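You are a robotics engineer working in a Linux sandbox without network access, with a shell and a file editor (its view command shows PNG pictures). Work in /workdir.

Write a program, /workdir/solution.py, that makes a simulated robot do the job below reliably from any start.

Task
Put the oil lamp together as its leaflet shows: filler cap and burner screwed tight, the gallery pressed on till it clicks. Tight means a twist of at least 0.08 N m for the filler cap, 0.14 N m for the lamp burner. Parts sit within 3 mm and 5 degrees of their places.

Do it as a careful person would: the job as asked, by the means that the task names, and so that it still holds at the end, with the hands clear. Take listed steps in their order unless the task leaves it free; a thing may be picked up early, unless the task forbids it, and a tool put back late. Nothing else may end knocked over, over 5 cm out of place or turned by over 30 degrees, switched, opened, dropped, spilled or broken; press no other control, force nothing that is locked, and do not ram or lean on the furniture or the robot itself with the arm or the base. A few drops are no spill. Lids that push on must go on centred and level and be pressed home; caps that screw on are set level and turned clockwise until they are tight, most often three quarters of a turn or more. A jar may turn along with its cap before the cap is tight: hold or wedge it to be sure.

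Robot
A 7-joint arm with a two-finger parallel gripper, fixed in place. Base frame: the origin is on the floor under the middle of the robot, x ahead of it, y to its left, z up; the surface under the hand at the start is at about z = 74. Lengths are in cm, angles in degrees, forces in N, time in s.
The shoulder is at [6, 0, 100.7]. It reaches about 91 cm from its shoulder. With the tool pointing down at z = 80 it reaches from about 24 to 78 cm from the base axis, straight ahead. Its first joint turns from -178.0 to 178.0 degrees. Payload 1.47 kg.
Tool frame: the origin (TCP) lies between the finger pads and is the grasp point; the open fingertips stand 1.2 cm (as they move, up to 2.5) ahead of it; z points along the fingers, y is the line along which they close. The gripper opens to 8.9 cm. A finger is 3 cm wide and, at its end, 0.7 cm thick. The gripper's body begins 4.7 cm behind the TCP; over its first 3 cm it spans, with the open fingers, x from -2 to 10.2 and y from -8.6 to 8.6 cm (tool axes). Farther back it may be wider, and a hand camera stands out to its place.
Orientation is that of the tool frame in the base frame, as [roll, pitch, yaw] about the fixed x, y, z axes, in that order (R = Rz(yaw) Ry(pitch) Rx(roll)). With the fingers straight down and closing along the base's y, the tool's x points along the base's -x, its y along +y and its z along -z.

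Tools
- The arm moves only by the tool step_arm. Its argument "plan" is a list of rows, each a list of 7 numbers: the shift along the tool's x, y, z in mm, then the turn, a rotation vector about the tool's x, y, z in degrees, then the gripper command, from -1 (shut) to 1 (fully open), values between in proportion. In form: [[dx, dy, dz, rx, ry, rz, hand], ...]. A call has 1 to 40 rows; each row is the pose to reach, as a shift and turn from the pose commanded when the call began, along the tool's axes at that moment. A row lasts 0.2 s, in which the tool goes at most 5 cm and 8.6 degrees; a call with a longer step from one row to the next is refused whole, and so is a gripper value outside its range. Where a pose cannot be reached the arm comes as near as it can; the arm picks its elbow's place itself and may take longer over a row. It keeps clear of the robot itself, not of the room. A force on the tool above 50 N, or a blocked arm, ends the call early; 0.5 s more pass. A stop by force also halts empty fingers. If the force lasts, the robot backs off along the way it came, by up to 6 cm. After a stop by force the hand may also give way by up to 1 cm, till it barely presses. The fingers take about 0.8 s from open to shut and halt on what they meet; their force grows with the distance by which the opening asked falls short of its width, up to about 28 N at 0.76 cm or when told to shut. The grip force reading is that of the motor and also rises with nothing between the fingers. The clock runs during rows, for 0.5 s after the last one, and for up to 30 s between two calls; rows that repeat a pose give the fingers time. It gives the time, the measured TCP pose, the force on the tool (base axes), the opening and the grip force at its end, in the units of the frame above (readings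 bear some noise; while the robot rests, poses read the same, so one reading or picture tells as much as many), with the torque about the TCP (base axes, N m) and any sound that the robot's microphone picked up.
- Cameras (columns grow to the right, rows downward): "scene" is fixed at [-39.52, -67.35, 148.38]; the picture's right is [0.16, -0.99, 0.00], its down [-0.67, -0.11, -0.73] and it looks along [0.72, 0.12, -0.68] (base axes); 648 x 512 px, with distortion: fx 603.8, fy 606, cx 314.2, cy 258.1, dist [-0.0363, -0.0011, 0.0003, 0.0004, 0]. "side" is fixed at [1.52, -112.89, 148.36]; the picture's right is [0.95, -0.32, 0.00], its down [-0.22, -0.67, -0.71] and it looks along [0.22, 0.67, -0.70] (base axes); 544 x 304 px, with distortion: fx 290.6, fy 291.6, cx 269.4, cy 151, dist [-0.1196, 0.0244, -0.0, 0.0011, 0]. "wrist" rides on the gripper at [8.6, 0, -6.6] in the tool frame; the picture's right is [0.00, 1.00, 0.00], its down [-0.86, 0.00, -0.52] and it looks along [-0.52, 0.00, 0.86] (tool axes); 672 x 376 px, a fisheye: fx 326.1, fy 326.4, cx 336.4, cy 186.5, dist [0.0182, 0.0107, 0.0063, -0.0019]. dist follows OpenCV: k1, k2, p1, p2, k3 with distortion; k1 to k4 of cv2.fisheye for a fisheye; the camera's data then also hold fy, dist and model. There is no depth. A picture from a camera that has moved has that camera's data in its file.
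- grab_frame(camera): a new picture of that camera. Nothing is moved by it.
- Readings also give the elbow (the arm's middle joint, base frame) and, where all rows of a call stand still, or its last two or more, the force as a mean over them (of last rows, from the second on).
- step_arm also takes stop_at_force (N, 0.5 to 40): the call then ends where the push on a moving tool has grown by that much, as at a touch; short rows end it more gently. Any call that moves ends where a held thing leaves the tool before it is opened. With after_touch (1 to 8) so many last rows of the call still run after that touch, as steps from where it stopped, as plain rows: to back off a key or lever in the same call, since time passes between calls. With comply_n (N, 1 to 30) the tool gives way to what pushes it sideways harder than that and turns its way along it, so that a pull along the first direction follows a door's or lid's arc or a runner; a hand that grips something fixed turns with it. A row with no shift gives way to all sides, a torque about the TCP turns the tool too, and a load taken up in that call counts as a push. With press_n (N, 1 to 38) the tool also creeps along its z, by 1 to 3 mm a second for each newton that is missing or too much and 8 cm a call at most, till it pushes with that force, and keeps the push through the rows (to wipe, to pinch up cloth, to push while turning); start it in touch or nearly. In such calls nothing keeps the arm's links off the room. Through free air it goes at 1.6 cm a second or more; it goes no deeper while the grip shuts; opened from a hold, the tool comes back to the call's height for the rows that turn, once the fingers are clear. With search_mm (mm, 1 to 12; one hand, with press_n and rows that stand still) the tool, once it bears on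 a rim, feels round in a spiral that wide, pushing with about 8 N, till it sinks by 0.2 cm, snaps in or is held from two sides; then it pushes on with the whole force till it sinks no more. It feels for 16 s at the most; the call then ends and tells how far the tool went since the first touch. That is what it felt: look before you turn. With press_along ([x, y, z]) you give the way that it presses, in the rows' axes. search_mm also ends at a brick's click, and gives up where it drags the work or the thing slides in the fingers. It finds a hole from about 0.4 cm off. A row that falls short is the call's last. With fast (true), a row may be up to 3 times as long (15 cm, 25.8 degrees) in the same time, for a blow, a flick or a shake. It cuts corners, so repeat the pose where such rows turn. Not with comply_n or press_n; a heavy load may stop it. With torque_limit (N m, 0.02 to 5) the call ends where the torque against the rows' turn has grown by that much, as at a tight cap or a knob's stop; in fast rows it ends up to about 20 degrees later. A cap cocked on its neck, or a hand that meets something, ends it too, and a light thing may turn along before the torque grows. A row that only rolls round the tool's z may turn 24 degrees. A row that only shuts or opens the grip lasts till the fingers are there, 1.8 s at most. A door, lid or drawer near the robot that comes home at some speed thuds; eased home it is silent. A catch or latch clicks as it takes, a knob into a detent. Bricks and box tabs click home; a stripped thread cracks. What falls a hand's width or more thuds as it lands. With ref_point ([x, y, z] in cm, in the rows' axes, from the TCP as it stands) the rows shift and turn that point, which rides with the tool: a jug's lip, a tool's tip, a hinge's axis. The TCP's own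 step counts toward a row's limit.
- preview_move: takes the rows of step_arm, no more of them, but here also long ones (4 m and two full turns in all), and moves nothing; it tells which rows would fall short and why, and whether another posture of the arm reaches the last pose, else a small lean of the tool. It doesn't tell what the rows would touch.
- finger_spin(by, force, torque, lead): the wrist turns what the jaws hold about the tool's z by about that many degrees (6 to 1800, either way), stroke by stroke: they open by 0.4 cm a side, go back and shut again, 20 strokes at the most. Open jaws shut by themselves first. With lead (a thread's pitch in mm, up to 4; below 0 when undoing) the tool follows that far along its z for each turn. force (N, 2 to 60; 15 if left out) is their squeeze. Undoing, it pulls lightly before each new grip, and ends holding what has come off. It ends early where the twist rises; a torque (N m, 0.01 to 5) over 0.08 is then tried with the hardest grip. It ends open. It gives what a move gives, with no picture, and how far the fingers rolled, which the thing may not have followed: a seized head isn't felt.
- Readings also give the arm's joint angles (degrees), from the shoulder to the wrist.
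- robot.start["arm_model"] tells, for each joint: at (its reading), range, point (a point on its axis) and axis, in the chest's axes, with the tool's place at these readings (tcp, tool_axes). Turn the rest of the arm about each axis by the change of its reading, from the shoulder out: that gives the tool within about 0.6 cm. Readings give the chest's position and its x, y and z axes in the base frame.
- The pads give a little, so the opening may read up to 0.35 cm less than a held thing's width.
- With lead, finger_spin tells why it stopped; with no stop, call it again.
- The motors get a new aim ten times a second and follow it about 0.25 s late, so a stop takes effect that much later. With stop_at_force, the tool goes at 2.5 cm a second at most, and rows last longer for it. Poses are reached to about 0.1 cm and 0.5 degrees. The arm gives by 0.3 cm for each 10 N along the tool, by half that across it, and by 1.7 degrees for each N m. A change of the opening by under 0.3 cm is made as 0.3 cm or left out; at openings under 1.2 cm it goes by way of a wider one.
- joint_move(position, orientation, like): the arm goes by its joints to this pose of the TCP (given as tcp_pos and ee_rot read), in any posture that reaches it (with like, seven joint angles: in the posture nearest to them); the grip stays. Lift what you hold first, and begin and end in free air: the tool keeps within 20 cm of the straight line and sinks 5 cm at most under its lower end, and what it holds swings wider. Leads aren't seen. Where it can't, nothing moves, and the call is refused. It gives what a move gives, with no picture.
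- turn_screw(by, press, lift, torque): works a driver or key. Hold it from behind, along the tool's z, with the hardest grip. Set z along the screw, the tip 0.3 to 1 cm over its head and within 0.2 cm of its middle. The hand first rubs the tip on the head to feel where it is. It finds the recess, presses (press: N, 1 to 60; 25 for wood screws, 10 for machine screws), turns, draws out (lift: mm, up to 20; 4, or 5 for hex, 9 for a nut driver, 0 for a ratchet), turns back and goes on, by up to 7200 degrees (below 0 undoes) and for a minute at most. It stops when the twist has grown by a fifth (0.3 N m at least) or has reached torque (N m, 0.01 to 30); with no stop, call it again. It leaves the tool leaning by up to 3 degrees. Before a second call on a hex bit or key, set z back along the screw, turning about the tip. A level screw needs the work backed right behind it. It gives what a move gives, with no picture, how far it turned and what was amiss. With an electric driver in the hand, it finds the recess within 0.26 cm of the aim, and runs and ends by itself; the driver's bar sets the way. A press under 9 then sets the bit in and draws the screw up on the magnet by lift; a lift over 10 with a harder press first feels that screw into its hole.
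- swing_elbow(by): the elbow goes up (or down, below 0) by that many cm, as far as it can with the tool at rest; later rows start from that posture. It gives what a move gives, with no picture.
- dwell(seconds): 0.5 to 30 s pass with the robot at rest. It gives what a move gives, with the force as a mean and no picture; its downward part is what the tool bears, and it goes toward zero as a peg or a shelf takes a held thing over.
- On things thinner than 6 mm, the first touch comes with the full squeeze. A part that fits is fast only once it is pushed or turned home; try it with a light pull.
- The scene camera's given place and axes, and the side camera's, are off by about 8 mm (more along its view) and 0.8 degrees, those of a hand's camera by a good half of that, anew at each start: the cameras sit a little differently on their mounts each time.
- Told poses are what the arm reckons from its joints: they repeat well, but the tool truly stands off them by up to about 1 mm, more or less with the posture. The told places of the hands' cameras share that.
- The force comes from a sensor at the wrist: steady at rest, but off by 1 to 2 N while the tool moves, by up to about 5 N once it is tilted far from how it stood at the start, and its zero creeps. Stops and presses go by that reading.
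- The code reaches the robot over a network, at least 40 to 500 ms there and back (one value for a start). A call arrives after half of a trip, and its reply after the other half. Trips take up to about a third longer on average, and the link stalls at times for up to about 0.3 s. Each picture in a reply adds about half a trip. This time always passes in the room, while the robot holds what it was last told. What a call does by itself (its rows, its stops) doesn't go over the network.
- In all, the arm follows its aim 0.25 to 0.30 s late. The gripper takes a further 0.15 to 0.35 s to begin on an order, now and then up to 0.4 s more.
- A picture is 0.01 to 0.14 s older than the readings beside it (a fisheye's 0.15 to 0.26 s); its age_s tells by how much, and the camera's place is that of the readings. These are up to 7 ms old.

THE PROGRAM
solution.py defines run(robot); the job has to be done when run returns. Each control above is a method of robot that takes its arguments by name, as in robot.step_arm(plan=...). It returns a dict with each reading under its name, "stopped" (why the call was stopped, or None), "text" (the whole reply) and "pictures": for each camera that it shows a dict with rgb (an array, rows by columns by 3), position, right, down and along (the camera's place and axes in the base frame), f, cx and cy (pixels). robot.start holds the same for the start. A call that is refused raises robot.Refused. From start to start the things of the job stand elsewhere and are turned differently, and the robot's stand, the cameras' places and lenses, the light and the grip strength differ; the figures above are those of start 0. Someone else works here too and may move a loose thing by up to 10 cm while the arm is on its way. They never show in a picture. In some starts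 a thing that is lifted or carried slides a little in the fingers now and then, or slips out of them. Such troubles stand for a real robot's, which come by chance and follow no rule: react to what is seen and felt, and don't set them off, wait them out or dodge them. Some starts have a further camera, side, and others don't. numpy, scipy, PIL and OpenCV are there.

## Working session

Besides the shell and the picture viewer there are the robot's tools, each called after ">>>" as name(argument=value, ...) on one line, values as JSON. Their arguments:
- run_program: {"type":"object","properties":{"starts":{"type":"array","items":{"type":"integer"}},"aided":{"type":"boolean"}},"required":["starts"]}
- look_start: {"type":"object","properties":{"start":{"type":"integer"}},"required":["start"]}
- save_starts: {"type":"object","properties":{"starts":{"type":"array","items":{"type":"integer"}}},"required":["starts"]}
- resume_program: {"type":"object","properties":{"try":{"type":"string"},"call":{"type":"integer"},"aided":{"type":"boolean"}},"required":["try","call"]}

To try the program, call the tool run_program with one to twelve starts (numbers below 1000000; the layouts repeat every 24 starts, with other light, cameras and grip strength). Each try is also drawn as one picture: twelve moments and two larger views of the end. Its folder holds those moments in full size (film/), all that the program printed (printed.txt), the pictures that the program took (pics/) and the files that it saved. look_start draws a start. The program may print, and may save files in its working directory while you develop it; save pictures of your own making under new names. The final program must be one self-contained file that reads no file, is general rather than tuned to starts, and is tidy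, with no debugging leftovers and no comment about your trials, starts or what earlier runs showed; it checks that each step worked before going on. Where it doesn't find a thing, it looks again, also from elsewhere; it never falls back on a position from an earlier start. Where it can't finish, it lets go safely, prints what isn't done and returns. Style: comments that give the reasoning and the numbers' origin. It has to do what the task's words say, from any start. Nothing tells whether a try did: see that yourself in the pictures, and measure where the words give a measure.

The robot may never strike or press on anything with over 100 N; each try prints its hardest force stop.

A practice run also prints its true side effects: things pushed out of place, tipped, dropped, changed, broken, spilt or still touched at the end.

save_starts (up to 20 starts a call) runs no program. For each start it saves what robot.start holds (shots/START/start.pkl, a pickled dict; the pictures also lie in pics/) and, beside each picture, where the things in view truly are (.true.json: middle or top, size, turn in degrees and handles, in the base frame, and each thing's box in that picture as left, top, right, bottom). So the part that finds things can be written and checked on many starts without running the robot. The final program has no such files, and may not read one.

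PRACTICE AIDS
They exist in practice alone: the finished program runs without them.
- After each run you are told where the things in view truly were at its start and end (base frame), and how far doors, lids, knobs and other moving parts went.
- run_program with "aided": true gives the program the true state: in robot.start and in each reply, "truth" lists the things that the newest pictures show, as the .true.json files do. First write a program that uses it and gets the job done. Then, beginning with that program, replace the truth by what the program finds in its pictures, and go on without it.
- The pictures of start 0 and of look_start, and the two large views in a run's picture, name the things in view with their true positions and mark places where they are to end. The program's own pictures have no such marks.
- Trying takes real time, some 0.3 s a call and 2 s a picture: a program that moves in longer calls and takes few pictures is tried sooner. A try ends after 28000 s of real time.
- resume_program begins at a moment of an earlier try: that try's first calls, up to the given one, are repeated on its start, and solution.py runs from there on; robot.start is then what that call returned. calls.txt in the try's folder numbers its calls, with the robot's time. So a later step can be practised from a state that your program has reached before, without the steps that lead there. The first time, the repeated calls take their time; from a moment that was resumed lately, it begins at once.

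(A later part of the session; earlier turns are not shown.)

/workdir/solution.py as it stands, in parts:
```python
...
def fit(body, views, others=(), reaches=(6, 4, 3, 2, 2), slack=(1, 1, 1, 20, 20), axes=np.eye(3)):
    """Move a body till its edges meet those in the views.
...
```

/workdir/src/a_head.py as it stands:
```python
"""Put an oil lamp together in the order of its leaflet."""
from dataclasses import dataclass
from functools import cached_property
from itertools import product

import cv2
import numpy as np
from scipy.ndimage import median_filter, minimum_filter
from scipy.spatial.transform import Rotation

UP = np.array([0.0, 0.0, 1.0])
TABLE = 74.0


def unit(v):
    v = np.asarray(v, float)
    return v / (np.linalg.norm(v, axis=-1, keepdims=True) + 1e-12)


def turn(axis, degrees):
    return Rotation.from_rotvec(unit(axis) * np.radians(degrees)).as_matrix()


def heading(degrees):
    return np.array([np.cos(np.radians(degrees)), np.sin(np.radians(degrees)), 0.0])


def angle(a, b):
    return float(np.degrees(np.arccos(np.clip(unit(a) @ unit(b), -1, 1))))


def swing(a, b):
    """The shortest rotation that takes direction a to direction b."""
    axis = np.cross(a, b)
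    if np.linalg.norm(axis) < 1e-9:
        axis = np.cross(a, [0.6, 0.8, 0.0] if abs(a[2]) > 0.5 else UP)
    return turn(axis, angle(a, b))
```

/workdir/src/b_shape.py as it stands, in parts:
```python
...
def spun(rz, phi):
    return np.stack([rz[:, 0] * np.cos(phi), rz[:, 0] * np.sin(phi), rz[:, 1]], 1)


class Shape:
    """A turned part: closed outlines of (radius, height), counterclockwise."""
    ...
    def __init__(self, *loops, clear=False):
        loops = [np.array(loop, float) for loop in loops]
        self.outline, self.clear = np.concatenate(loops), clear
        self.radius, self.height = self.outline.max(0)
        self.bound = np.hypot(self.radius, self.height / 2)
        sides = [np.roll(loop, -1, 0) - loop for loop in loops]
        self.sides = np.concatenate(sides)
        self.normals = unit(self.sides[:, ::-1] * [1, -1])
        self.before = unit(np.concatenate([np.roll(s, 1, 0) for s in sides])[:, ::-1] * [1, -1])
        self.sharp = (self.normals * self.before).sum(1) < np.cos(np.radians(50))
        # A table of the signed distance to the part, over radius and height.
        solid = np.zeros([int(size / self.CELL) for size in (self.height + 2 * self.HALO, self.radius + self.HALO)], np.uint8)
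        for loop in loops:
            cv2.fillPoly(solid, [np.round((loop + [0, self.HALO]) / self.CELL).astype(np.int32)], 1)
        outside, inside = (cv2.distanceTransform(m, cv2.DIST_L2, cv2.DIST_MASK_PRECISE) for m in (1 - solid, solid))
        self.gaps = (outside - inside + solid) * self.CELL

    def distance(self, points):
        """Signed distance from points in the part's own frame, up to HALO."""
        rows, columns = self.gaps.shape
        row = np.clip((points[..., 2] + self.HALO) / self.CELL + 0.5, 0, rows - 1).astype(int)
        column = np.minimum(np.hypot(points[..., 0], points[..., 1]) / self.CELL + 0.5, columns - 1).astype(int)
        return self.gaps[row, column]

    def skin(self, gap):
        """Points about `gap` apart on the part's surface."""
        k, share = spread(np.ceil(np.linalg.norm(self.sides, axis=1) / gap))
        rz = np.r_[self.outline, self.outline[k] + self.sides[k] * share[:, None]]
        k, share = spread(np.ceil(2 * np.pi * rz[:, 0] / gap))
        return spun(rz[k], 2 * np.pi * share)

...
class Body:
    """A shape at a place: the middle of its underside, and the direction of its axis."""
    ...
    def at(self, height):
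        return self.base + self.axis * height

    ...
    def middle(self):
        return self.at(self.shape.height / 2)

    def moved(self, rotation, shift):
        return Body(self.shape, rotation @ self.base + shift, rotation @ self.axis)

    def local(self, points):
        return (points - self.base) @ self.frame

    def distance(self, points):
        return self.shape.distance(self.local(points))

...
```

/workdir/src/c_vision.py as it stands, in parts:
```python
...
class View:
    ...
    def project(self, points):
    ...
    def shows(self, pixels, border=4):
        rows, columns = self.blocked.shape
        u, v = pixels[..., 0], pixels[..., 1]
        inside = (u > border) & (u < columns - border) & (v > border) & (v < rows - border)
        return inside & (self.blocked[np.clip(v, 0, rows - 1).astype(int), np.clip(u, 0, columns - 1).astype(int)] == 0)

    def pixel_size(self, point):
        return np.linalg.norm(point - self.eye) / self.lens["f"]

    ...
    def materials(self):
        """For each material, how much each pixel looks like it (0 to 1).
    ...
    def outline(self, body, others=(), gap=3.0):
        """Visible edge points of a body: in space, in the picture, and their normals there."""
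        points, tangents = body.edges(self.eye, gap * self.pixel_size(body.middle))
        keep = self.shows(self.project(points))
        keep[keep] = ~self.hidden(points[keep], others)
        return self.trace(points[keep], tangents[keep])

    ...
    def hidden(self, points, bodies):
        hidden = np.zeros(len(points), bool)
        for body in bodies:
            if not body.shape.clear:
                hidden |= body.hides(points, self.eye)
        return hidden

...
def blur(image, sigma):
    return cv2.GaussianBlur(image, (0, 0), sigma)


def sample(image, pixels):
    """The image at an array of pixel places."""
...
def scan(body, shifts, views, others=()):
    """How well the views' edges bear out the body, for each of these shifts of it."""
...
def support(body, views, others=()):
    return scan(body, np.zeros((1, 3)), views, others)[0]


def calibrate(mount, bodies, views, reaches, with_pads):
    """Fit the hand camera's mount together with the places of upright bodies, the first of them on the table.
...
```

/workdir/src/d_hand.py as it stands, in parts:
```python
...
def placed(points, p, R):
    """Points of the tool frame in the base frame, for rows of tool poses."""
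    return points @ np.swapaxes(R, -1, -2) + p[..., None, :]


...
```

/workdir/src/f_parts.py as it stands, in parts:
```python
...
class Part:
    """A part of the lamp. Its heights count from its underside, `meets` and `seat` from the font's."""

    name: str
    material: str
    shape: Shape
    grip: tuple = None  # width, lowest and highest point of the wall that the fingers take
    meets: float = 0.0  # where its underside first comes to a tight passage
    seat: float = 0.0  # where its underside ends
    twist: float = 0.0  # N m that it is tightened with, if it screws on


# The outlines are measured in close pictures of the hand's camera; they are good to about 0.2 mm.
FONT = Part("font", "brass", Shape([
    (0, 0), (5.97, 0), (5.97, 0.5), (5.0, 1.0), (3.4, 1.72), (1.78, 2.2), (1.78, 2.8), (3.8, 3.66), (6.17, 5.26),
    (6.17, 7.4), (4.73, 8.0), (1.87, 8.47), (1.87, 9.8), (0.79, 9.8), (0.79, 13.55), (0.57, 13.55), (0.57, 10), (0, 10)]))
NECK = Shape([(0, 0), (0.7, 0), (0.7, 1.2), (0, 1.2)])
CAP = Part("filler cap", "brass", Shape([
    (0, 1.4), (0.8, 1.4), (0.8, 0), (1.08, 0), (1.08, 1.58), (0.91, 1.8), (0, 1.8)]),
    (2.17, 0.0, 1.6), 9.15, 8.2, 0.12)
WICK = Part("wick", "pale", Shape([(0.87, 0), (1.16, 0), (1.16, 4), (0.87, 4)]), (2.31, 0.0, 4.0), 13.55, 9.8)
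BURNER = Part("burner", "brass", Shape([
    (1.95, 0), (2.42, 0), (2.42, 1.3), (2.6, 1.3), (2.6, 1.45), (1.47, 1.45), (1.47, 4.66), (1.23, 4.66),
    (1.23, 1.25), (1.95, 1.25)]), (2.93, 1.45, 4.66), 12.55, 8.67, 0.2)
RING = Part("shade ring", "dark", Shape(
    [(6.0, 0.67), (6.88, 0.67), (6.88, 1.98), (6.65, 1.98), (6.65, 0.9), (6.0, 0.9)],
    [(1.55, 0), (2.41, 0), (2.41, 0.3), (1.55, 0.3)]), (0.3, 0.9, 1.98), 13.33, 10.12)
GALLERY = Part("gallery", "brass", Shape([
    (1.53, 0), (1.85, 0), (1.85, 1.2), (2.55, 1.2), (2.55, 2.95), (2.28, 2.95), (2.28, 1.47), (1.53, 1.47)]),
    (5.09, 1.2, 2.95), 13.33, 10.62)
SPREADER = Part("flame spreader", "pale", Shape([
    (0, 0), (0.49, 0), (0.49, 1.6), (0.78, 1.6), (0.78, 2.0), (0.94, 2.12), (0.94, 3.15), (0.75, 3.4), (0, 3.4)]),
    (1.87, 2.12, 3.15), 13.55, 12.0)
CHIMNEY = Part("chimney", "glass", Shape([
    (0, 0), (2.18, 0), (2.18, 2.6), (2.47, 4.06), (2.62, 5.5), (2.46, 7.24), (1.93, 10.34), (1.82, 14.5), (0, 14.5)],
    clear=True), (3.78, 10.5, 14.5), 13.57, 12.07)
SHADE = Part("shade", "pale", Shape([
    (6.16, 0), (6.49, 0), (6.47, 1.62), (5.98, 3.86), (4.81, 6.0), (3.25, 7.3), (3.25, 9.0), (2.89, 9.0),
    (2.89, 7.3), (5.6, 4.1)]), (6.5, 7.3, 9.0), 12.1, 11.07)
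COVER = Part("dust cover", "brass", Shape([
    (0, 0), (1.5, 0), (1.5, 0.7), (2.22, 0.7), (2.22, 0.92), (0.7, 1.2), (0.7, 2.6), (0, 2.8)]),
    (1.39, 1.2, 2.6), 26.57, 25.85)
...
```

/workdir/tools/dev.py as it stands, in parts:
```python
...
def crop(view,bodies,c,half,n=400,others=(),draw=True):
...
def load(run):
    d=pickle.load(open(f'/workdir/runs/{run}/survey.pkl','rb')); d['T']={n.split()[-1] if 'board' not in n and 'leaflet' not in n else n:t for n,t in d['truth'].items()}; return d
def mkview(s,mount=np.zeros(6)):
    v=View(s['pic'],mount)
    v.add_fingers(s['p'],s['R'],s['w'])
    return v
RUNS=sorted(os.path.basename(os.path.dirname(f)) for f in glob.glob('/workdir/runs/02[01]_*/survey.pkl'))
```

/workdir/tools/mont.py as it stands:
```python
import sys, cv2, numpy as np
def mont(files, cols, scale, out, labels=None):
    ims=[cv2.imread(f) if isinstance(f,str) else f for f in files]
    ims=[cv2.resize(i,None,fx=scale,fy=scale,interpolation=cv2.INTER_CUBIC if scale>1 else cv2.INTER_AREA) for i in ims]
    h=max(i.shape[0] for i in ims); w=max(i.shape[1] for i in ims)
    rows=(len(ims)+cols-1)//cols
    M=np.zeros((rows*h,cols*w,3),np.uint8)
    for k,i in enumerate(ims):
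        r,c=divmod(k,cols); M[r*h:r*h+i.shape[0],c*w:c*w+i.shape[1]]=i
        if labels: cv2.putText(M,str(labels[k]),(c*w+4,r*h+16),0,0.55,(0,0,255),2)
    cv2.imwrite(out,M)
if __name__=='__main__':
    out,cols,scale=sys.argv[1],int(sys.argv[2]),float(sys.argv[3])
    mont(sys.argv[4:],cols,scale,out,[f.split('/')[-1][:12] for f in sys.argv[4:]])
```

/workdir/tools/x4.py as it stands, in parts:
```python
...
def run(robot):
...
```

View /workdir/v/a.png

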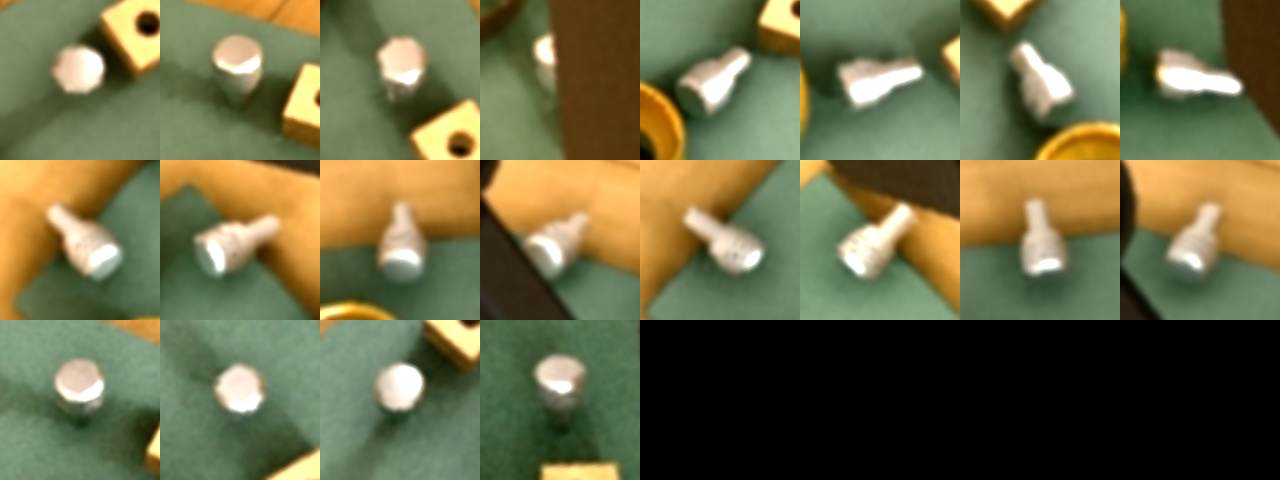

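```bash
cd /workdir; cat tools/x2.py | cut -c1-220; echo ------; cat tools/x1.py | cut -c1-220 | head -40; for r in 011 012 014 015; do echo == $r; tail -7 runs/${r}_start1/printed.txt | cut -c1-260; done
```

```text
def run(robot):
    x=X(robot); a=x.a; a.opening=0
    a.grip(6.5); a.shift(UP*3); a.grip(3.3); x.say('closed'); x.truth('gallery')
    a.shift(-UP*3,stride=0.3,stop_at_force=4); x.say('touch'); view(x,'tips')
    for F in (10,18,26,34,38):
        a.run([(a.p,a.R)]*5,press_n=F,comply_n=2); x.say(f'press{F}'); x.truth('gallery','font')
    a.shift(UP*4); view(x,'gallery3'); x.truth('gallery','ring')
    font=Body(S['font'],[65.6,-4.65,74])
    oth=[Body(S['gallery'],font.at(10.6)),Body(S['ring'],font.at(10.1)),Body(S['burner'],font.at(8.65)),Body(S['wick'],font.at(9.8))]
    R=tool(20,0,90)
    held=pick(x,'spreader',[51.7,22.6,75],R,2.7,0.7,1.9,safe=96)
    a.shift(UP*8)
    R=tool(-4,0,90)
    f,b=align(x,'spreader',held,R,font,14.6,oth)
    a.shift(-UP*3.5,stride=0.3,stop_at_force=3); x.say('in'); x.truth('spreader'); view(x,'spr_in')
    a.shift(-UP*0.5,stride=0.1,stop_at_force=8); x.say('in2'); x.truth('spreader')
    a.grip(3.4); a.shift(UP*5); view(x,'spr_done'); x.truth('spreader')
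    R=tool(-40,0,90)
    held=pick(x,'chimney',[51.3,-37.4,75],R,13,1.5,3.7,safe=100)
    a.shift(UP*10)
    R=tool(-4,0,90)
    f,b=align(x,'chimney',held,R,font,16.0,oth)
    a.shift(-UP*5,stride=0.5,stop_at_force=3); x.say('in'); x.truth('chimney'); view(x,'chi_in')
    a.shift(-UP*0.5,stride=0.1,stop_at_force=8); x.say('in2'); x.truth('chimney')
    a.grip(5.5); a.shift(UP*5); view(x,'chi_done'); x.truth('chimney')
------
def run(robot):
    x=X(robot); a=x.a; a.opening=0
    a.grip(6.5); a.shift(UP*1.5); a.grip(4.2); x.say('closed'); x.truth('gallery')
    a.shift(-UP*1.5,stride=0.2,stop_at_force=4); x.say('touch'); view(x,'tips')
    for F in (10,16,22,28,34,38):
        a.run([(a.p,a.R)]*5,press_n=F,comply_n=2); x.say(f'press{F}'); x.truth('gallery','font')
    a.shift(UP*4); view(x,'gallery3'); x.truth('gallery','ring')
== 011
    lamp font [65.8, -4.7, 80.8] -162.0 0
    lamp burner [65.8, -4.7, 85.6] 73.0 0
open t 174.6 [65.97 -4.76 90.37] [179.7, -0.1, 64.8] F [-0.3, -0.2, -0.4] M [0.03, -0.04, 0.0] w 3.81 0.0 {'mean force': [-0.18, -0.08, -0.24]}
regrip t 176.2 [65.98 -4.76 90.37] [179.7, -0.1, 64.8] F [-0.2, 0.1, -0.4] M [-0.01, -0.03, 0.01] w 0.0 22.1 {'mean force': [-0.51, -0.02, 0.05]}
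spin t 178.6 [65.98 -4.76 90.38] [179.7, -0.1, 64.8] F [-0.1, 0.0, -0.4] M [0.01, -0.02, 0.01] w 0.0 22.4 {'stopped': 'the jaws are shut, and hold nothing', 'mean force': [-0.19, -0.06, -0.32], 'fingers rolled': 0.0, 'strokes': 0}
    lamp font [65.8, -4.7, 80.8] -162.0 0
    lamp burner [65.8, -4.7, 85.6] 73.0 0
== 012
    lamp font [65.8, -4.7, 80.8] -162.0 0
    lamp burner [65.8, -4.7, 85.1] -117.0 0
open t 216.0 [65.75 -4.67 86.76] [-179.9, 0.0, 69.9] F [-0.3, 0.2, -0.2] M [-0.02, -0.05, 0.0] w 3.77 0.0 {'mean force': [0.07, -0.1, -0.33]}
regrip t 217.5 [65.8  -4.68 86.77] [-180.0, 0.0, 69.9] F [1.7, -0.4, -0.4] M [-0.03, -0.08, 0.0] w 2.92 28.1 {'mean force': [0.62, -0.29, -0.27]}
spin t 225.0 [65.84 -4.73 86.72] [-179.8, 0.2, -20.3] F [-0.3, -0.3, -0.2] M [0.05, -0.05, 0.0] w 4.49 0.1 {'mean force': [-0.51, -0.24, -0.27], 'fingers rolled': 90.0, 'strokes': 2}
    lamp font [65.8, -4.7, 80.8] -162.0 0
    lamp burner [65.8, -4.7, 85.0] 152.0 0
== 014
roll -2 {'press_n': 10, 'comply_n': 2} t 249.6 [65.79 -4.67 87.21] yaw -91.8 F [-1.2, 0.0, 9.7] Mz -0.09 burner 81.0 85.0 font -162.0   2.1
roll -2 {'press_n': 10, 'comply_n': 2} t 250.9 [65.8  -4.64 87.15] yaw -89.8 F [-1.6, -0.4, 10.4] Mz -0.17 burner 81.0 85.0 font -162.0   2.5
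roll -2 {'press_n': 10, 'comply_n': 2} t 252.1 [65.78 -4.64 87.12] yaw -87.8 F [-1.0, 0.2, 9.6] Mz -0.22 burner 81.0 85.0 font -162.0   2.6
roll -2 {'press_n': 10, 'comply_n': 2} t 253.4 [65.78 -4.65 87.11] yaw -86.0 F [-1.5, -0.1, 9.4] Mz -0.25 burner 82.0 85.0 font -162.0   2.6
roll -2 {'press_n': 10, 'comply_n': 2} t 254.7 [65.79 -4.64 87.1 ] yaw -84.2 F [-2.0, -0.8, 9.9] Mz -0.25 burner 83.0 85.0 font -162.0   2.6
roll -2 {'press_n': 10, 'comply_n': 2} t 256.0 [65.78 -4.66 87.12] yaw -81.9 F [-1.8, -0.5, 10.3] Mz -0.26 burner 85.0 85.0 font -162.0   2.5
roll -2 {'press_n': 10, 'comply_n': 2} t 257.2 [65.78 -4.66 87.12] yaw -80.0 F [-2.3, -0.1, 9.9] Mz -0.25 burner 87.0 85.0 font -162.0   2.4
== 015
    lamp font [65.6, -4.6, 80.8] 152.0 0
    chimney gallery [65.6, -4.7, 86.1] 87.0 0
press38 t 327.6 [65.74 -4.76 88.17] [-178.3, 0.0, 90.1] F [-9.7, 1.2, 28.8] M [0.0, 0.68, -0.02] w 6.87 17.8 {'mean force': [-5.95, 0.81, 30.99]}
    lamp font [65.6, -4.6, 80.8] 152.0 0
    chimney gallery [65.6, -4.6, 86.1] 87.0 0
    shade ring [65.6, -4.7, 85.1] 68.0 0
    chimney gallery [65.6, -4.6, 86.1] 87.0 0
```

```bash
cd /workdir; cat > src/g_table.py <<'E'


class Table:
    """What is known of the table: the ground's heights on a raster, and where the parts are.

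    The raster's columns run along the table's front edge, its rows away from the robot.
    """

    CELL = 0.4

    def __init__(self, origin, bearing):
        self.axes = np.array([heading(bearing + 90), heading(bearing)])
        self.corner = origin * [1, 1, 0] + np.array([-75.0, 15.0]) @ self.axes
        steps = np.stack(np.meshgrid(np.arange(0, 150, self.CELL), np.arange(0, 100, self.CELL)), -1)
        self.points = self.corner + steps @ self.axes
        self.heights = np.full(steps.shape[:2], TABLE)
        self.bodies = {}

    def others(self, *parts):
        return [body for part, body in self.bodies.items() if part not in parts]

    def read(self, raster, points):
        cells = ((points - self.corner) @ self.axes.T / self.CELL + 0.5).astype(int)
        return raster[np.clip(cells[..., 1], 0, len(raster) - 1), np.clip(cells[..., 0], 0, raster.shape[1] - 1)]

    def headroom(self, points):
        """For rows of points: how near they come to the ground."""
        return (points[..., 2] - self.read(self.heights, points)).min(-1)

    def clearance(self, points, *left_out):
        """For rows of points: how near they come to the ground or to a part."""
        return np.minimum(self.headroom(points), nearest(points, self.others(*left_out)))

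    def open_ground(self, margin, *left_out):
        """Cells of the table and its boards that lie outside the parts by this margin."""
        ground = self.heights < TABLE + 3
        for body in self.others(*left_out):
            ground &= np.linalg.norm((self.points - body.middle)[..., :2], axis=2) > body.shape.radius + margin
        return ground

    def looks(self, views, height, *materials):
        """For each view: how much the cells, raised to this height, look like the materials, and how well it sees them."""
        points = self.points + UP * height
        for view in views:
            pixels = view.project(points)
            looks = sample(sum(view.materials[name] for name in materials), pixels)
            yield looks, view.shows(pixels) * unit(view.eye - points)[..., 2] ** 3

    def votes(self, views, height, *materials):
        """The share of the views that see the materials at this height; steep views count most."""
        looks, weights = map(np.array, zip(*self.looks(views, height, *materials)))
        return (looks * weights).sum(0) / (weights.sum(0) + 0.05)

    def peaks(self, raster, size, least):
        """Places of the raster's local highs after a blur of this size, the highest first."""
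        smooth = blur(raster, size / self.CELL)
        tops = (smooth == cv2.dilate(smooth, np.ones((7, 7)))) & (smooth > least)
        return self.points[tops][np.argsort(-smooth[tops])]

    def boards(self, views):
        """Corner cells of the two largest green patches, each squared off over what stands on it."""
        green = (self.votes(views, TABLE + 1, "green") > 0.5).astype(np.uint8)
        patches = cv2.findContours(green, cv2.RETR_EXTERNAL, cv2.CHAIN_APPROX_NONE)[0]
        return [cv2.boxPoints(cv2.minAreaRect(patch)) for patch in sorted(patches, key=cv2.contourArea)[-2:]]

    def map_ground(self, views):
        """Find the height of all that isn't a part: the boards, the block on one of them, the leaflets and the wall."""
        heights = np.full(self.heights.shape, TABLE)
        raised_wood = self.votes(views, TABLE + 2.6, "wood") > 0.5
        for corners in self.boards(views):
            board = cv2.fillConvexPoly(np.zeros(heights.shape, np.uint8), np.round(corners).astype(np.int32), 1)
            heights[board > 0] = TABLE + 1
            block = cv2.morphologyEx(raised_wood * cv2.erode(board, np.ones((5, 5))), cv2.MORPH_OPEN, np.ones((3, 3)))
            heights[cv2.dilate(block, np.ones((5, 5))) > 0] = TABLE + 2.7
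        # Going outward, the table is free up to where no view sees wood any more. The median passes over single parts.
        wood = np.max([blur(looks * (seen > 0), 2) for looks, seen in self.looks(views, TABLE, "wood", "green")], 0)
        start = int(20 / self.CELL)
        foot = start + np.cumsum(np.where((wood > 0.6) | (heights > TABLE), 1, -3)[start:], 0).argmax(0)
        foot = minimum_filter(median_filter(foot, int(25 / self.CELL)), 7)
        # The leaflets lean back by 27 degrees; 23 and a cm of margin are assumed.
        beyond = (np.arange(len(heights))[:, None] - foot) * self.CELL + 1
        self.heights = np.maximum(heights, TABLE + 2.35 * beyond)


def nearest(points, bodies):
    """For rows of points: how near they come to any of the bodies, up to the reach of their tables."""
    gaps = np.full(points.shape[:-1], Shape.HALO)
    for body in bodies:
        near = np.abs(points - body.middle).max(-1) < body.shape.bound + Shape.HALO
        gaps[near] = np.minimum(gaps[near], body.distance(points[near]))
    return gaps.min(-1)
E
rm src/g_find.py; cat > src/h_find.py <<'E'


def best_views(views, point, others, count):
    """The nearest views that have the point in plain sight."""
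    good = [v for v in views if v.shows(v.project(point), 12) and not v.hidden(point[None], others)[0]]
    return sorted(good, key=lambda v: v.pixel_size(point))[:count]


def resting_tilts(shape):
    """Tilts at which a shape lies on a side of its hull, and two at which it may lean on a board's edge."""
    hull = cv2.convexHull(np.r_[shape.outline, shape.outline * [-1, 1]].astype(np.float32))[:, 0]
    sides = np.roll(hull, -1, 0) - hull
    wide = sides[(sides[:, 1] >= 0) & (np.linalg.norm(sides, axis=1) > 0.22 * shape.height)]
    return {0, 14, 28, *(round(tilt / 5) * 5 for tilt in np.degrees(np.arctan2(wide[:, 1], wide[:, 0])))}


def resting(shape, axis, place):
    """The shape with its middle over `place` and its lowest point at the height of `place`."""
    low = (shape.outline[:, 1] * axis[2] - shape.outline[:, 0] * np.hypot(*axis[:2])).min()
    return Body(shape, place - axis * [1, 1, 0] * shape.height / 2 - UP * low, axis)


def likeness(part, body, views, others):
    """How surely the views show the part as this body: by its edges and, but for glass, by its colour."""
    score, looks = support(body, views, others), [0.0]
    if part.shape.clear:
        return score
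    points = placed(part.shape.skin(part.shape.bound / 3), body.base, body.frame)
    for view in views:
        pixels = view.project(points)
        looks += list(sample(view.materials[part.material], pixels[view.shows(pixels) & ~view.hidden(points, others)]))
    # Hollows, glints and mirrored things take up to two thirds of a part.
    return score * min(1, np.mean(looks) / 0.33)


def open_end_down(cap, views):
    """The cap, turned end for end if its darker end isn't the open one: its outline hardly tells them apart."""
    def darkness(body):
        rim, hole = (placed(spun(np.tile([r, 0.0], (12, 1)), np.arange(12) * np.pi / 6), body.base, body.frame)
                     for r in (0.93, 0.4))
        return sum(np.log(sample(v.image[..., 0], v.project(rim)).mean() / sample(v.image[..., 0], v.project(hole)).mean()) - 0.08
                   for v in views if angle(v.eye - body.base, -body.axis) < 68)

    return max(cap, cap.flipped(), key=darkness)


def refine(part, body, views, table, reaches=(3, 2, 2)):
    """The body fitted to the views, with its likeness. On level ground a part that looks upright is so."""
    others = table.others(part)
    views = best_views(views, body.middle, others, 6)
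    if len(views) > 1:
        body = fit([body], views, others, reaches=reaches)[0]
        if part is CAP:
            body = fit([open_end_down(body, views)], views, others, reaches=(2, 2))[0]
    if part is WICK and body.axis[2] < 0:
        body = body.flipped()
    ground = table.read(table.heights, body.middle + heading(np.arange(0, 360, 30)) * (part.shape.radius + 0.3))
    level = np.median(ground)
    if abs(body.axis[2]) > np.cos(np.radians(15)) and ground.min() == level and body.middle[2] < level + part.shape.height / 2 + 0.4:
        body = resting(part.shape, UP * np.sign(body.axis[2]), np.r_[body.middle[:2], level])
        body = fit([body], views, others, (1, 1, 0.05, 0.01, 0.01), reaches=reaches)[0]
    elif len(views) == 1:
        body = fit([body], views, others, (0.5, 0.5, 0.1, 3, 3), reaches=reaches)[0]
    return likeness(part, body, views, others), body


def search(part, places, radius, tilts, views, table, levels=(0, 0.5, 1)):
    """The likeliest body of the part, with its likeness: near any of the places, at any of the tilts and levels."""
    shape, others, ticks = part.shape, table.others(part), np.arange(-radius, radius + 0.1, 0.3)
    shifts = np.stack(np.meshgrid(ticks, ticks, levels), -1).reshape(-1, 3)
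    found = []
    for place in places:
        seen_by = best_views(views, place + UP * (TABLE + max(levels) + 1), others, 4)
        for tilt in tilts if len(seen_by) > 1 else ():
            for yaw in np.linspace(0, 360, int(np.sin(np.radians(tilt)) * (16 + 3 * shape.bound)) + 1, endpoint=False):
                body = resting(shape, turn(heading(yaw), tilt) @ UP, place + UP * TABLE)
                scores = scan(body, shifts, seen_by, others)
                found.append((scores.max(), body.moved(np.eye(3), shifts[scores.argmax()])))
    fitted = [refine(part, body, views, table) for _, body in sorted(found, key=first, reverse=True)[:8]]
    return max(fitted, key=first, default=(0.0, None))


def detect(part, views, table):
    """The part's body anywhere on the open ground, or None. Its colour tells where to try its outline."""
    shape, ground = part.shape, table.open_ground(0, part)
    # Standing, its upper half shows best; lying, its side.
    heights = {TABLE + 1 + 0.75 * shape.height, TABLE + 0.5 + min(shape.radius, shape.height / 2)}
    looks = np.max([table.votes(views, height, part.material) for height in heights], 0) * ground
    size = 0.5 * shape.radius
    places = table.peaks(looks - blur(looks, 3 * size / table.CELL), size, 0.03)
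    places, radius = places[table.read(ground, places)][:12], 0.6 + 0.3 * shape.bound
    # Glass takes on the colour of what is behind it, so for it the ground is gone over tile by tile.
    tiles = (table.points[::15, ::15][ground[::15, ::15]], 3.0) if shape.clear else (places, radius)
    score, body = search(part, *tiles, {0}, views, table, (0, 1))
    if score < 1.8 * part.faint or shape.bound < 3:
        score, body = max((score, body), search(part, places[:8], radius, resting_tilts(shape), views, table), key=first)
    return score, body
E
python3 - <<'E'
import re
p='/workdir/src/a_head.py'; s=open(p).read()
s=s.replace('''def heading(degrees):
    return np.array([np.cos(np.radians(degrees)), np.sin(np.radians(degrees)), 0.0])
''','''def heading(degrees):
    radians = np.radians(degrees)
    return np.stack([np.cos(radians), np.sin(radians), 0 * radians], -1)


def azimuth(v):
    return float(np.degrees(np.arctan2(v[1], v[0])))
''')
s=s.replace('''TABLE = 74.0

''','''TABLE = 74.0


def first(entry):
    return entry[0]

''')
open(p,'w').write(s)
p='/workdir/src/b_shape.py'; s=open(p).read()
s=s.replace('''    def local(self, points):''','''    def flipped(self):
        return Body(self.shape, self.at(self.shape.height), -self.axis)

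    def local(self, points):''')
open(p,'w').write(s)
p='/workdir/src/f_parts.py'; s=open(p).read()
s=s.replace('''it screws on

''','''it screws on

    @property
    def faint(self):
        """The least likeness that counts as this part: half of what a plain view of it gives."""
        return 0.11 if self.shape.clear else 0.18

''').replace('"glass"','"pale"')
open(p,'w').write(s)
E
cat > tools/det.py <<'E'
exec(open('/workdir/tools/dev.py').read())
KEY={FONT:'font',CAP:'cap',WICK:'wick',BURNER:'burner',RING:'ring',GALLERY:'gallery',SPREADER:'spreader',CHIMNEY:'chimney',SHADE:'shade',COVER:'cover'}
def prep(run):
    d=load(run); T=d['T']; V=[mkview(s) for s in d['shots']]
    f=np.r_[T['font']['centre'][:2],74]
    m,B=calibrate(np.zeros(6),[Body(FONT.shape,f+[.4,-.3,0])],V,(12,8,5,3),False)
    m,B=calibrate(m,B,V,(5,3,2,2),True)
    a,b=(np.array(T[k]['centre']) for k in ('shade board','burner board'))
    C=Table(np.array([6.,0,0]),np.degrees(np.arctan2(*(b-a)[1::-1]))-90); C.bodies[FONT]=B[0]
    return d,T,V,B[0],C
E
cat > tools/det1.py <<'E'
exec(open('/workdir/tools/det.py').read())
def one(run):
    d,T,V,font,C=prep(run); C.map_ground(V); out=run[4:]+' '
    for p in (SHADE,RING,BURNER,GALLERY,COVER,WICK,SPREADER,CAP,CHIMNEY):
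        t=time.time(); s,b=detect(p,V,C)
        tr=T[KEY[p]]
        if b is None: out+=f'{KEY[p]} NONE | '; continue
        e=np.linalg.norm(b.middle-tr['centre']); ea=angle(b.axis,UP)-tr['tilt']
        if p is WICK: ea=min(abs(ea),abs(180-angle(b.axis,UP)-tr['tilt']))
        out+=f"{KEY[p][:3]} {s:.2f}"+(f" t{tr['tilt']:.0f}" if tr['tilt'] else '')+(f' E{e:.1f}/{ea:.0f}' if e>0.3 or abs(ea)>4 else '')+f' {time.time()-t:.0f}s|'
        C.bodies[p]=b
    im=cv2.cvtColor(np.clip((C.heights-TABLE)*30,0,255).astype(np.uint8),cv2.COLOR_GRAY2BGR)
    for k,t in T.items():
        if 'leaflet' in k:
            c=(np.array(t['centre'])-C.corner)@C.axes.T/C.CELL; cv2.circle(im,(int(c[0]),int(c[1]-6/C.CELL)),3,(0,0,255),-1)
    return out,im[::-1,::-1].copy()
from multiprocessing import Pool
cv2.setNumThreads(1)
runs=[r for r in RUNS if any(a in r for a in sys.argv[1:])]
with Pool(2) as P: R=P.map(one,runs,1)
for o,_ in R: print(o)
mont([h for _,h in R],4,0.8,'v/a.png')
E
export OMP_NUM_THREADS=1 OPENBLAS_NUM_THREADS=1; time python3 tools/det1.py 021
```

```text
start13 sha 0.37 1s|rin 0.37 1s|bur 0.41 t25 6s|gal 0.40 5s|cov 0.44 4s|wic 0.53 2s|spr 0.39 3s|cap 0.49 3s|chi 0.26 3s|
start14 sha 0.37 1s|rin 0.37 1s|bur 0.40 1s|gal 0.40 5s|cov 0.32 t30 4s|wic 0.51 3s|spr 0.29 t90 E0.6/-66 3s|cap 0.51 3s|chi 0.22 3s|
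start17 sha 0.35 1s|rin 0.37 1s|bur 0.38 1s|gal 0.39 5s|cov 0.45 4s|wic 0.50 2s|spr 0.38 3s|cap 0.39 t90 3s|chi 0.23 3s|
start18 sha 0.34 1s|rin 0.38 0s|bur 0.39 t21 6s|gal 0.40 5s|cov 0.44 E0.1/6 4s|wic 0.51 3s|spr 0.37 E0.6/25 3s|cap 0.35 t180 3s|chi 0.18 9s|
start21 sha 0.35 1s|rin 0.39 1s|bur 0.40 1s|gal 0.40 5s|cov 0.44 4s|wic 0.49 3s|spr 0.38 E0.4/16 3s|cap 0.40 t180 3s|chi 0.22 3s|
start22 sha 0.37 1s|rin 0.33 t11 14s|bur 0.41 1s|gal 0.40 5s|cov 0.43 3s|wic 0.52 2s|spr 0.36 3s|cap 0.42 t180 3s|chi 0.25 3s|
start23 sha 0.32 10s|rin 0.37 0s|bur 0.40 1s|gal 0.39 5s|cov 0.43 4s|wic 0.44 t90 2s|spr 0.36 2s|cap 0.49 3s|chi 0.19 10s|
start24 sha 0.36 1s|rin 0.38 9s|bur 0.42 1s|gal 0.41 5s|cov 0.44 4s|wic 0.47 t90 2s|spr 0.37 E0.6/21 3s|cap 0.50 3s|chi 0.16 t95 E72.3/-0 10s|
start28 sha 0.35 1s|rin 0.38 1s|bur 0.41 1s|gal 0.40 5s|cov 0.30 3s|wic 0.47 2s|spr 0.23 t78 3s|cap 0.45 E0.2/10 2s|chi 0.20 3s|
start29 sha 0.28 t5 8s|rin 0.38 0s|bur 0.42 t21 6s|gal 0.41 5s|cov 0.41 4s|wic 0.51 2s|spr 0.38 3s|cap 0.42 3s|chi 0.21 3s|
start33 sha 0.38 1s|rin 0.36 t13 14s|bur 0.41 1s|gal 0.38 5s|cov 0.41 4s|wic 0.50 3s|spr 0.32 t74 3s|cap 0.41 E0.2/11 3s|chi 0.26 3s|
real	2m52.909s
user	5m29.636s
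sys	0m3.199s
```

View /workdir/v/a.png

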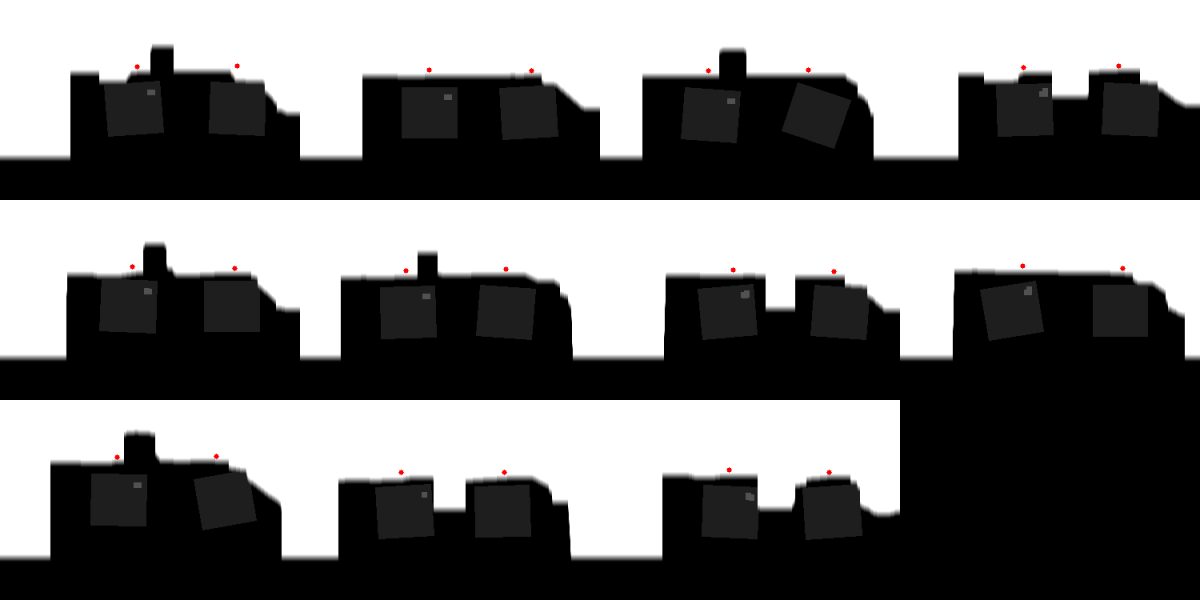

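```bash
cd /workdir; python3 - <<'E'
p='/workdir/src/g_table.py'; s=open(p).read()
a=s.index('        # Going outward'); b=s.index('def nearest')
s=s[:a]+'''        # Going outward, the table is free up to where no view sees wood any more. The leaflets stand in a line there.
        wood = np.max([blur(looks * (seen > 0), 2) for looks, seen in self.looks(views, TABLE, "wood", "green")], 0)
        start = int(20 / self.CELL)
        ends = start + np.cumsum(np.where((wood > 0.6) | (heights > TABLE), 1, -3)[start:], 0).argmax(0)
        behind_boards = np.flatnonzero(heights.max(0) > TABLE)
        slope, offset = siegelslopes(ends[behind_boards], behind_boards)
        beside = minimum_filter(median_filter(ends, int(30 / self.CELL)), 7) < start + 10
        foot = np.where(beside, start, offset + slope * np.arange(len(ends)))
        # The leaflets lean back by 27 degrees; 23 and a cm of margin are assumed.
        beyond = (np.arange(len(heights))[:, None] - foot) * self.CELL + 1
        self.heights = np.maximum(heights, TABLE + 2.35 * beyond)

    def level_under(self, body):
        """The height of the ground if that bears the body evenly, or None where it may lean on a board's edge."""
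        middle, footprint = (np.minimum(self.read(self.heights, points), TABLE + 1)
                             for points in (body.middle + 0.8 * heading(np.arange(0, 360, 45)), body.skin(1.0)))
        on_ground = body.skin(1.0)[:, 2].min() < middle.min() + 0.7
        return middle.min() if on_ground and footprint.max() <= middle.min() else None


'''+s[b:]
open(p,'w').write(s)
p='/workdir/src/a_head.py'; s=open(p).read()
s=s.replace('import Rotation\n','import Rotation\nfrom scipy.stats import siegelslopes\n')
open(p,'w').write(s)
p='/workdir/src/b_shape.py'; s=open(p).read()
s=s.replace('''    def local(self, points):''','''    def skin(self, gap):
        return self.shape.skin(gap) @ self.frame.T + self.base

    def local(self, points):''')
s=s.replace('''    def moved(self''','''    @property
    def tilt(self):
        return angle(self.axis, UP)

    def moved(self''')
s=s.replace('''        # A table of the signed''','''        # The tilts at which it can rest on level ground: on a wide side of its hull.
        hull = cv2.convexHull(np.r_[self.outline, self.outline * [-1, 1]].astype(np.float32))[:, 0]
        faces = np.roll(hull, -1, 0) - hull
        wide = faces[(faces[:, 1] >= 0) & (np.linalg.norm(faces, axis=1) > 0.22 * self.height)]
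        self.rests = {round(tilt) for tilt in np.degrees(np.arctan2(wide[:, 1], wide[:, 0]))}
        # A table of the signed''')
open(p,'w').write(s)
p='/workdir/src/h_find.py'; s=open(p).read()
a=s.index('def resting_tilts'); b=s.index('def resting(')
s=s[:a]+s[b:]
a=s.index('def resting('); b=s.index('def likeness')
s=s[:a]+'''def resting(shape, tilt, yaw, place):
    """The shape, tilted toward the heading `yaw`, with its middle over `place` and its lowest point at that height."""
    axis = turn(heading(yaw + 90), tilt) @ UP
    low = (shape.outline[:, 1] * axis[2] - shape.outline[:, 0] * np.hypot(*axis[:2])).min()
    return Body(shape, place - axis * [1, 1, 0] * shape.height / 2 - UP * low, axis)


'''+s[b:]
s=s.replace("placed(part.shape.skin(part.shape.bound / 3), body.base, body.frame)","body.skin(part.shape.bound / 3)")
a=s.index('def refine'); b=s.index('def search')
s=s[:a]+'''def refine(part, body, views, table, reaches=(3, 2, 2)):
    """The body fitted to the views, with its likeness."""
    others = table.others(part)
    views = best_views(views, body.middle, others, 6)
    # One view doesn't tell height from distance.
    body = fit([body], views, others, (1, 1, 1, 20, 20) if len(views) > 1 else (1, 1, 0.05, 2, 2), reaches=reaches)[0]
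    if part is CAP and len(views) > 1:
        body = open_end_down(body, views)
    if part is WICK and body.axis[2] < 0:
        body = body.flipped()
    level, yaw = table.level_under(body), azimuth(body.axis)
    if level:
        tilt = min(part.shape.rests, key=lambda rest: abs(rest - body.tilt))
        body = resting(part.shape, tilt, yaw, np.r_[body.middle[:2], level])
        axes = np.c_[UP, heading(yaw + 90), heading(yaw)]
        body = fit([body], views, others, (0.05, 1, 1, 20, 1 if tilt % 180 else 0.01), axes, reaches)[0]
    return likeness(part, body, views, others), body


'''+s[b:]
s=s.replace("resting(shape, turn(heading(yaw), tilt) @ UP, place + UP * TABLE)","resting(shape, tilt, yaw, place + UP * TABLE)")
s=s.replace("resting_tilts(shape)","{14, 28, *shape.rests}")
open(p,'w').write(s)
E
cat > tools/sp.py <<'E'
exec(open('/workdir/tools/det.py').read())
for p in LEAFLET_ORDER: print(p.name,p.shape.rests)
ims=[]
for run,part,half in [('021_start24',CHIMNEY,10),('021_start14',SPREADER,3.2),('021_start14',COVER,3.5)]:
    d,T,V,font,C=prep(run); C.map_ground(V); t=T[KEY[part]]; c=np.array(t['centre']); print({k:v for k,v in t.items() if k!='box'})
    s,b=search(part,[c*[1,1,0]],1.2,{round(t['tilt'])},V,C); print(s,b.middle,b.tilt,azimuth(b.axis),C.level_under(b))
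    for v in best_views(V,c,[font],4):
        ims.append(crop(v,[b],c,half,n=300))
    if part is CHIMNEY:
        for m in ('pale','wood'): print(m,[C.read(C.votes(V,76.7,m),b.at(h)).round(2) for h in (2,5,8,11,13)])
mont(ims,4,1,'v/a.png')
E
export OMP_NUM_THREADS=1 OPENBLAS_NUM_THREADS=1; python3 tools/sp.py
```

```text
filler cap {0, 90, 180}
wick {0, 90, 180}
burner {0, 82, 180, 109}
shade ring {0, 9, 90, 180}
gallery {0, 90, 180, 60}
flame spreader {0, 90, 180, 78}
chimney {0, 180, 85, 95}
shade {0, 118, 180, 102}
dust cover {0, 164, 132, 44}
{'name': 'lamp chimney', 'centre': [5.1, -50.5, 76.5], 'size': [5.2, 5.2, 14.5], 'yaw': 70.0, 'tilt': 95, 'foot_top_z': [72.8, 80.3]}
0.1588380946938307 [  5.299 -50.399  76.53 ] 94.33569365349612 137.97824031405023 74.0
pale [np.float64(0.99), np.float64(0.99), np.float64(0.99), np.float64(0.99), np.float64(0.98)]
wood [np.float64(0.0), np.float64(0.0), np.float64(0.0), np.float64(0.0), np.float64(0.0)]
{'name': 'flame spreader', 'centre': [55.8, 23.4, 75.9], 'size': [1.9, 1.9, 3.4], 'yaw': -177.0, 'tilt': 90, 'foot_top_z': [74.8, 77.1]}
0.1862041582471394 [55.822 23.385 75.92 ] 91.3096727513876 -81.99567994487464 None
{'name': 'dust cover', 'centre': [50.7, -50.0, 75.9], 'size': [4.4, 4.4, 2.8], 'yaw': -91.0, 'tilt': 30, 'foot_top_z': [73.5, 78.3]}
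0.31702582356490533 [ 50.735 -50.183  76.124] 30.44824729379088 -176.1584993886611 None
```

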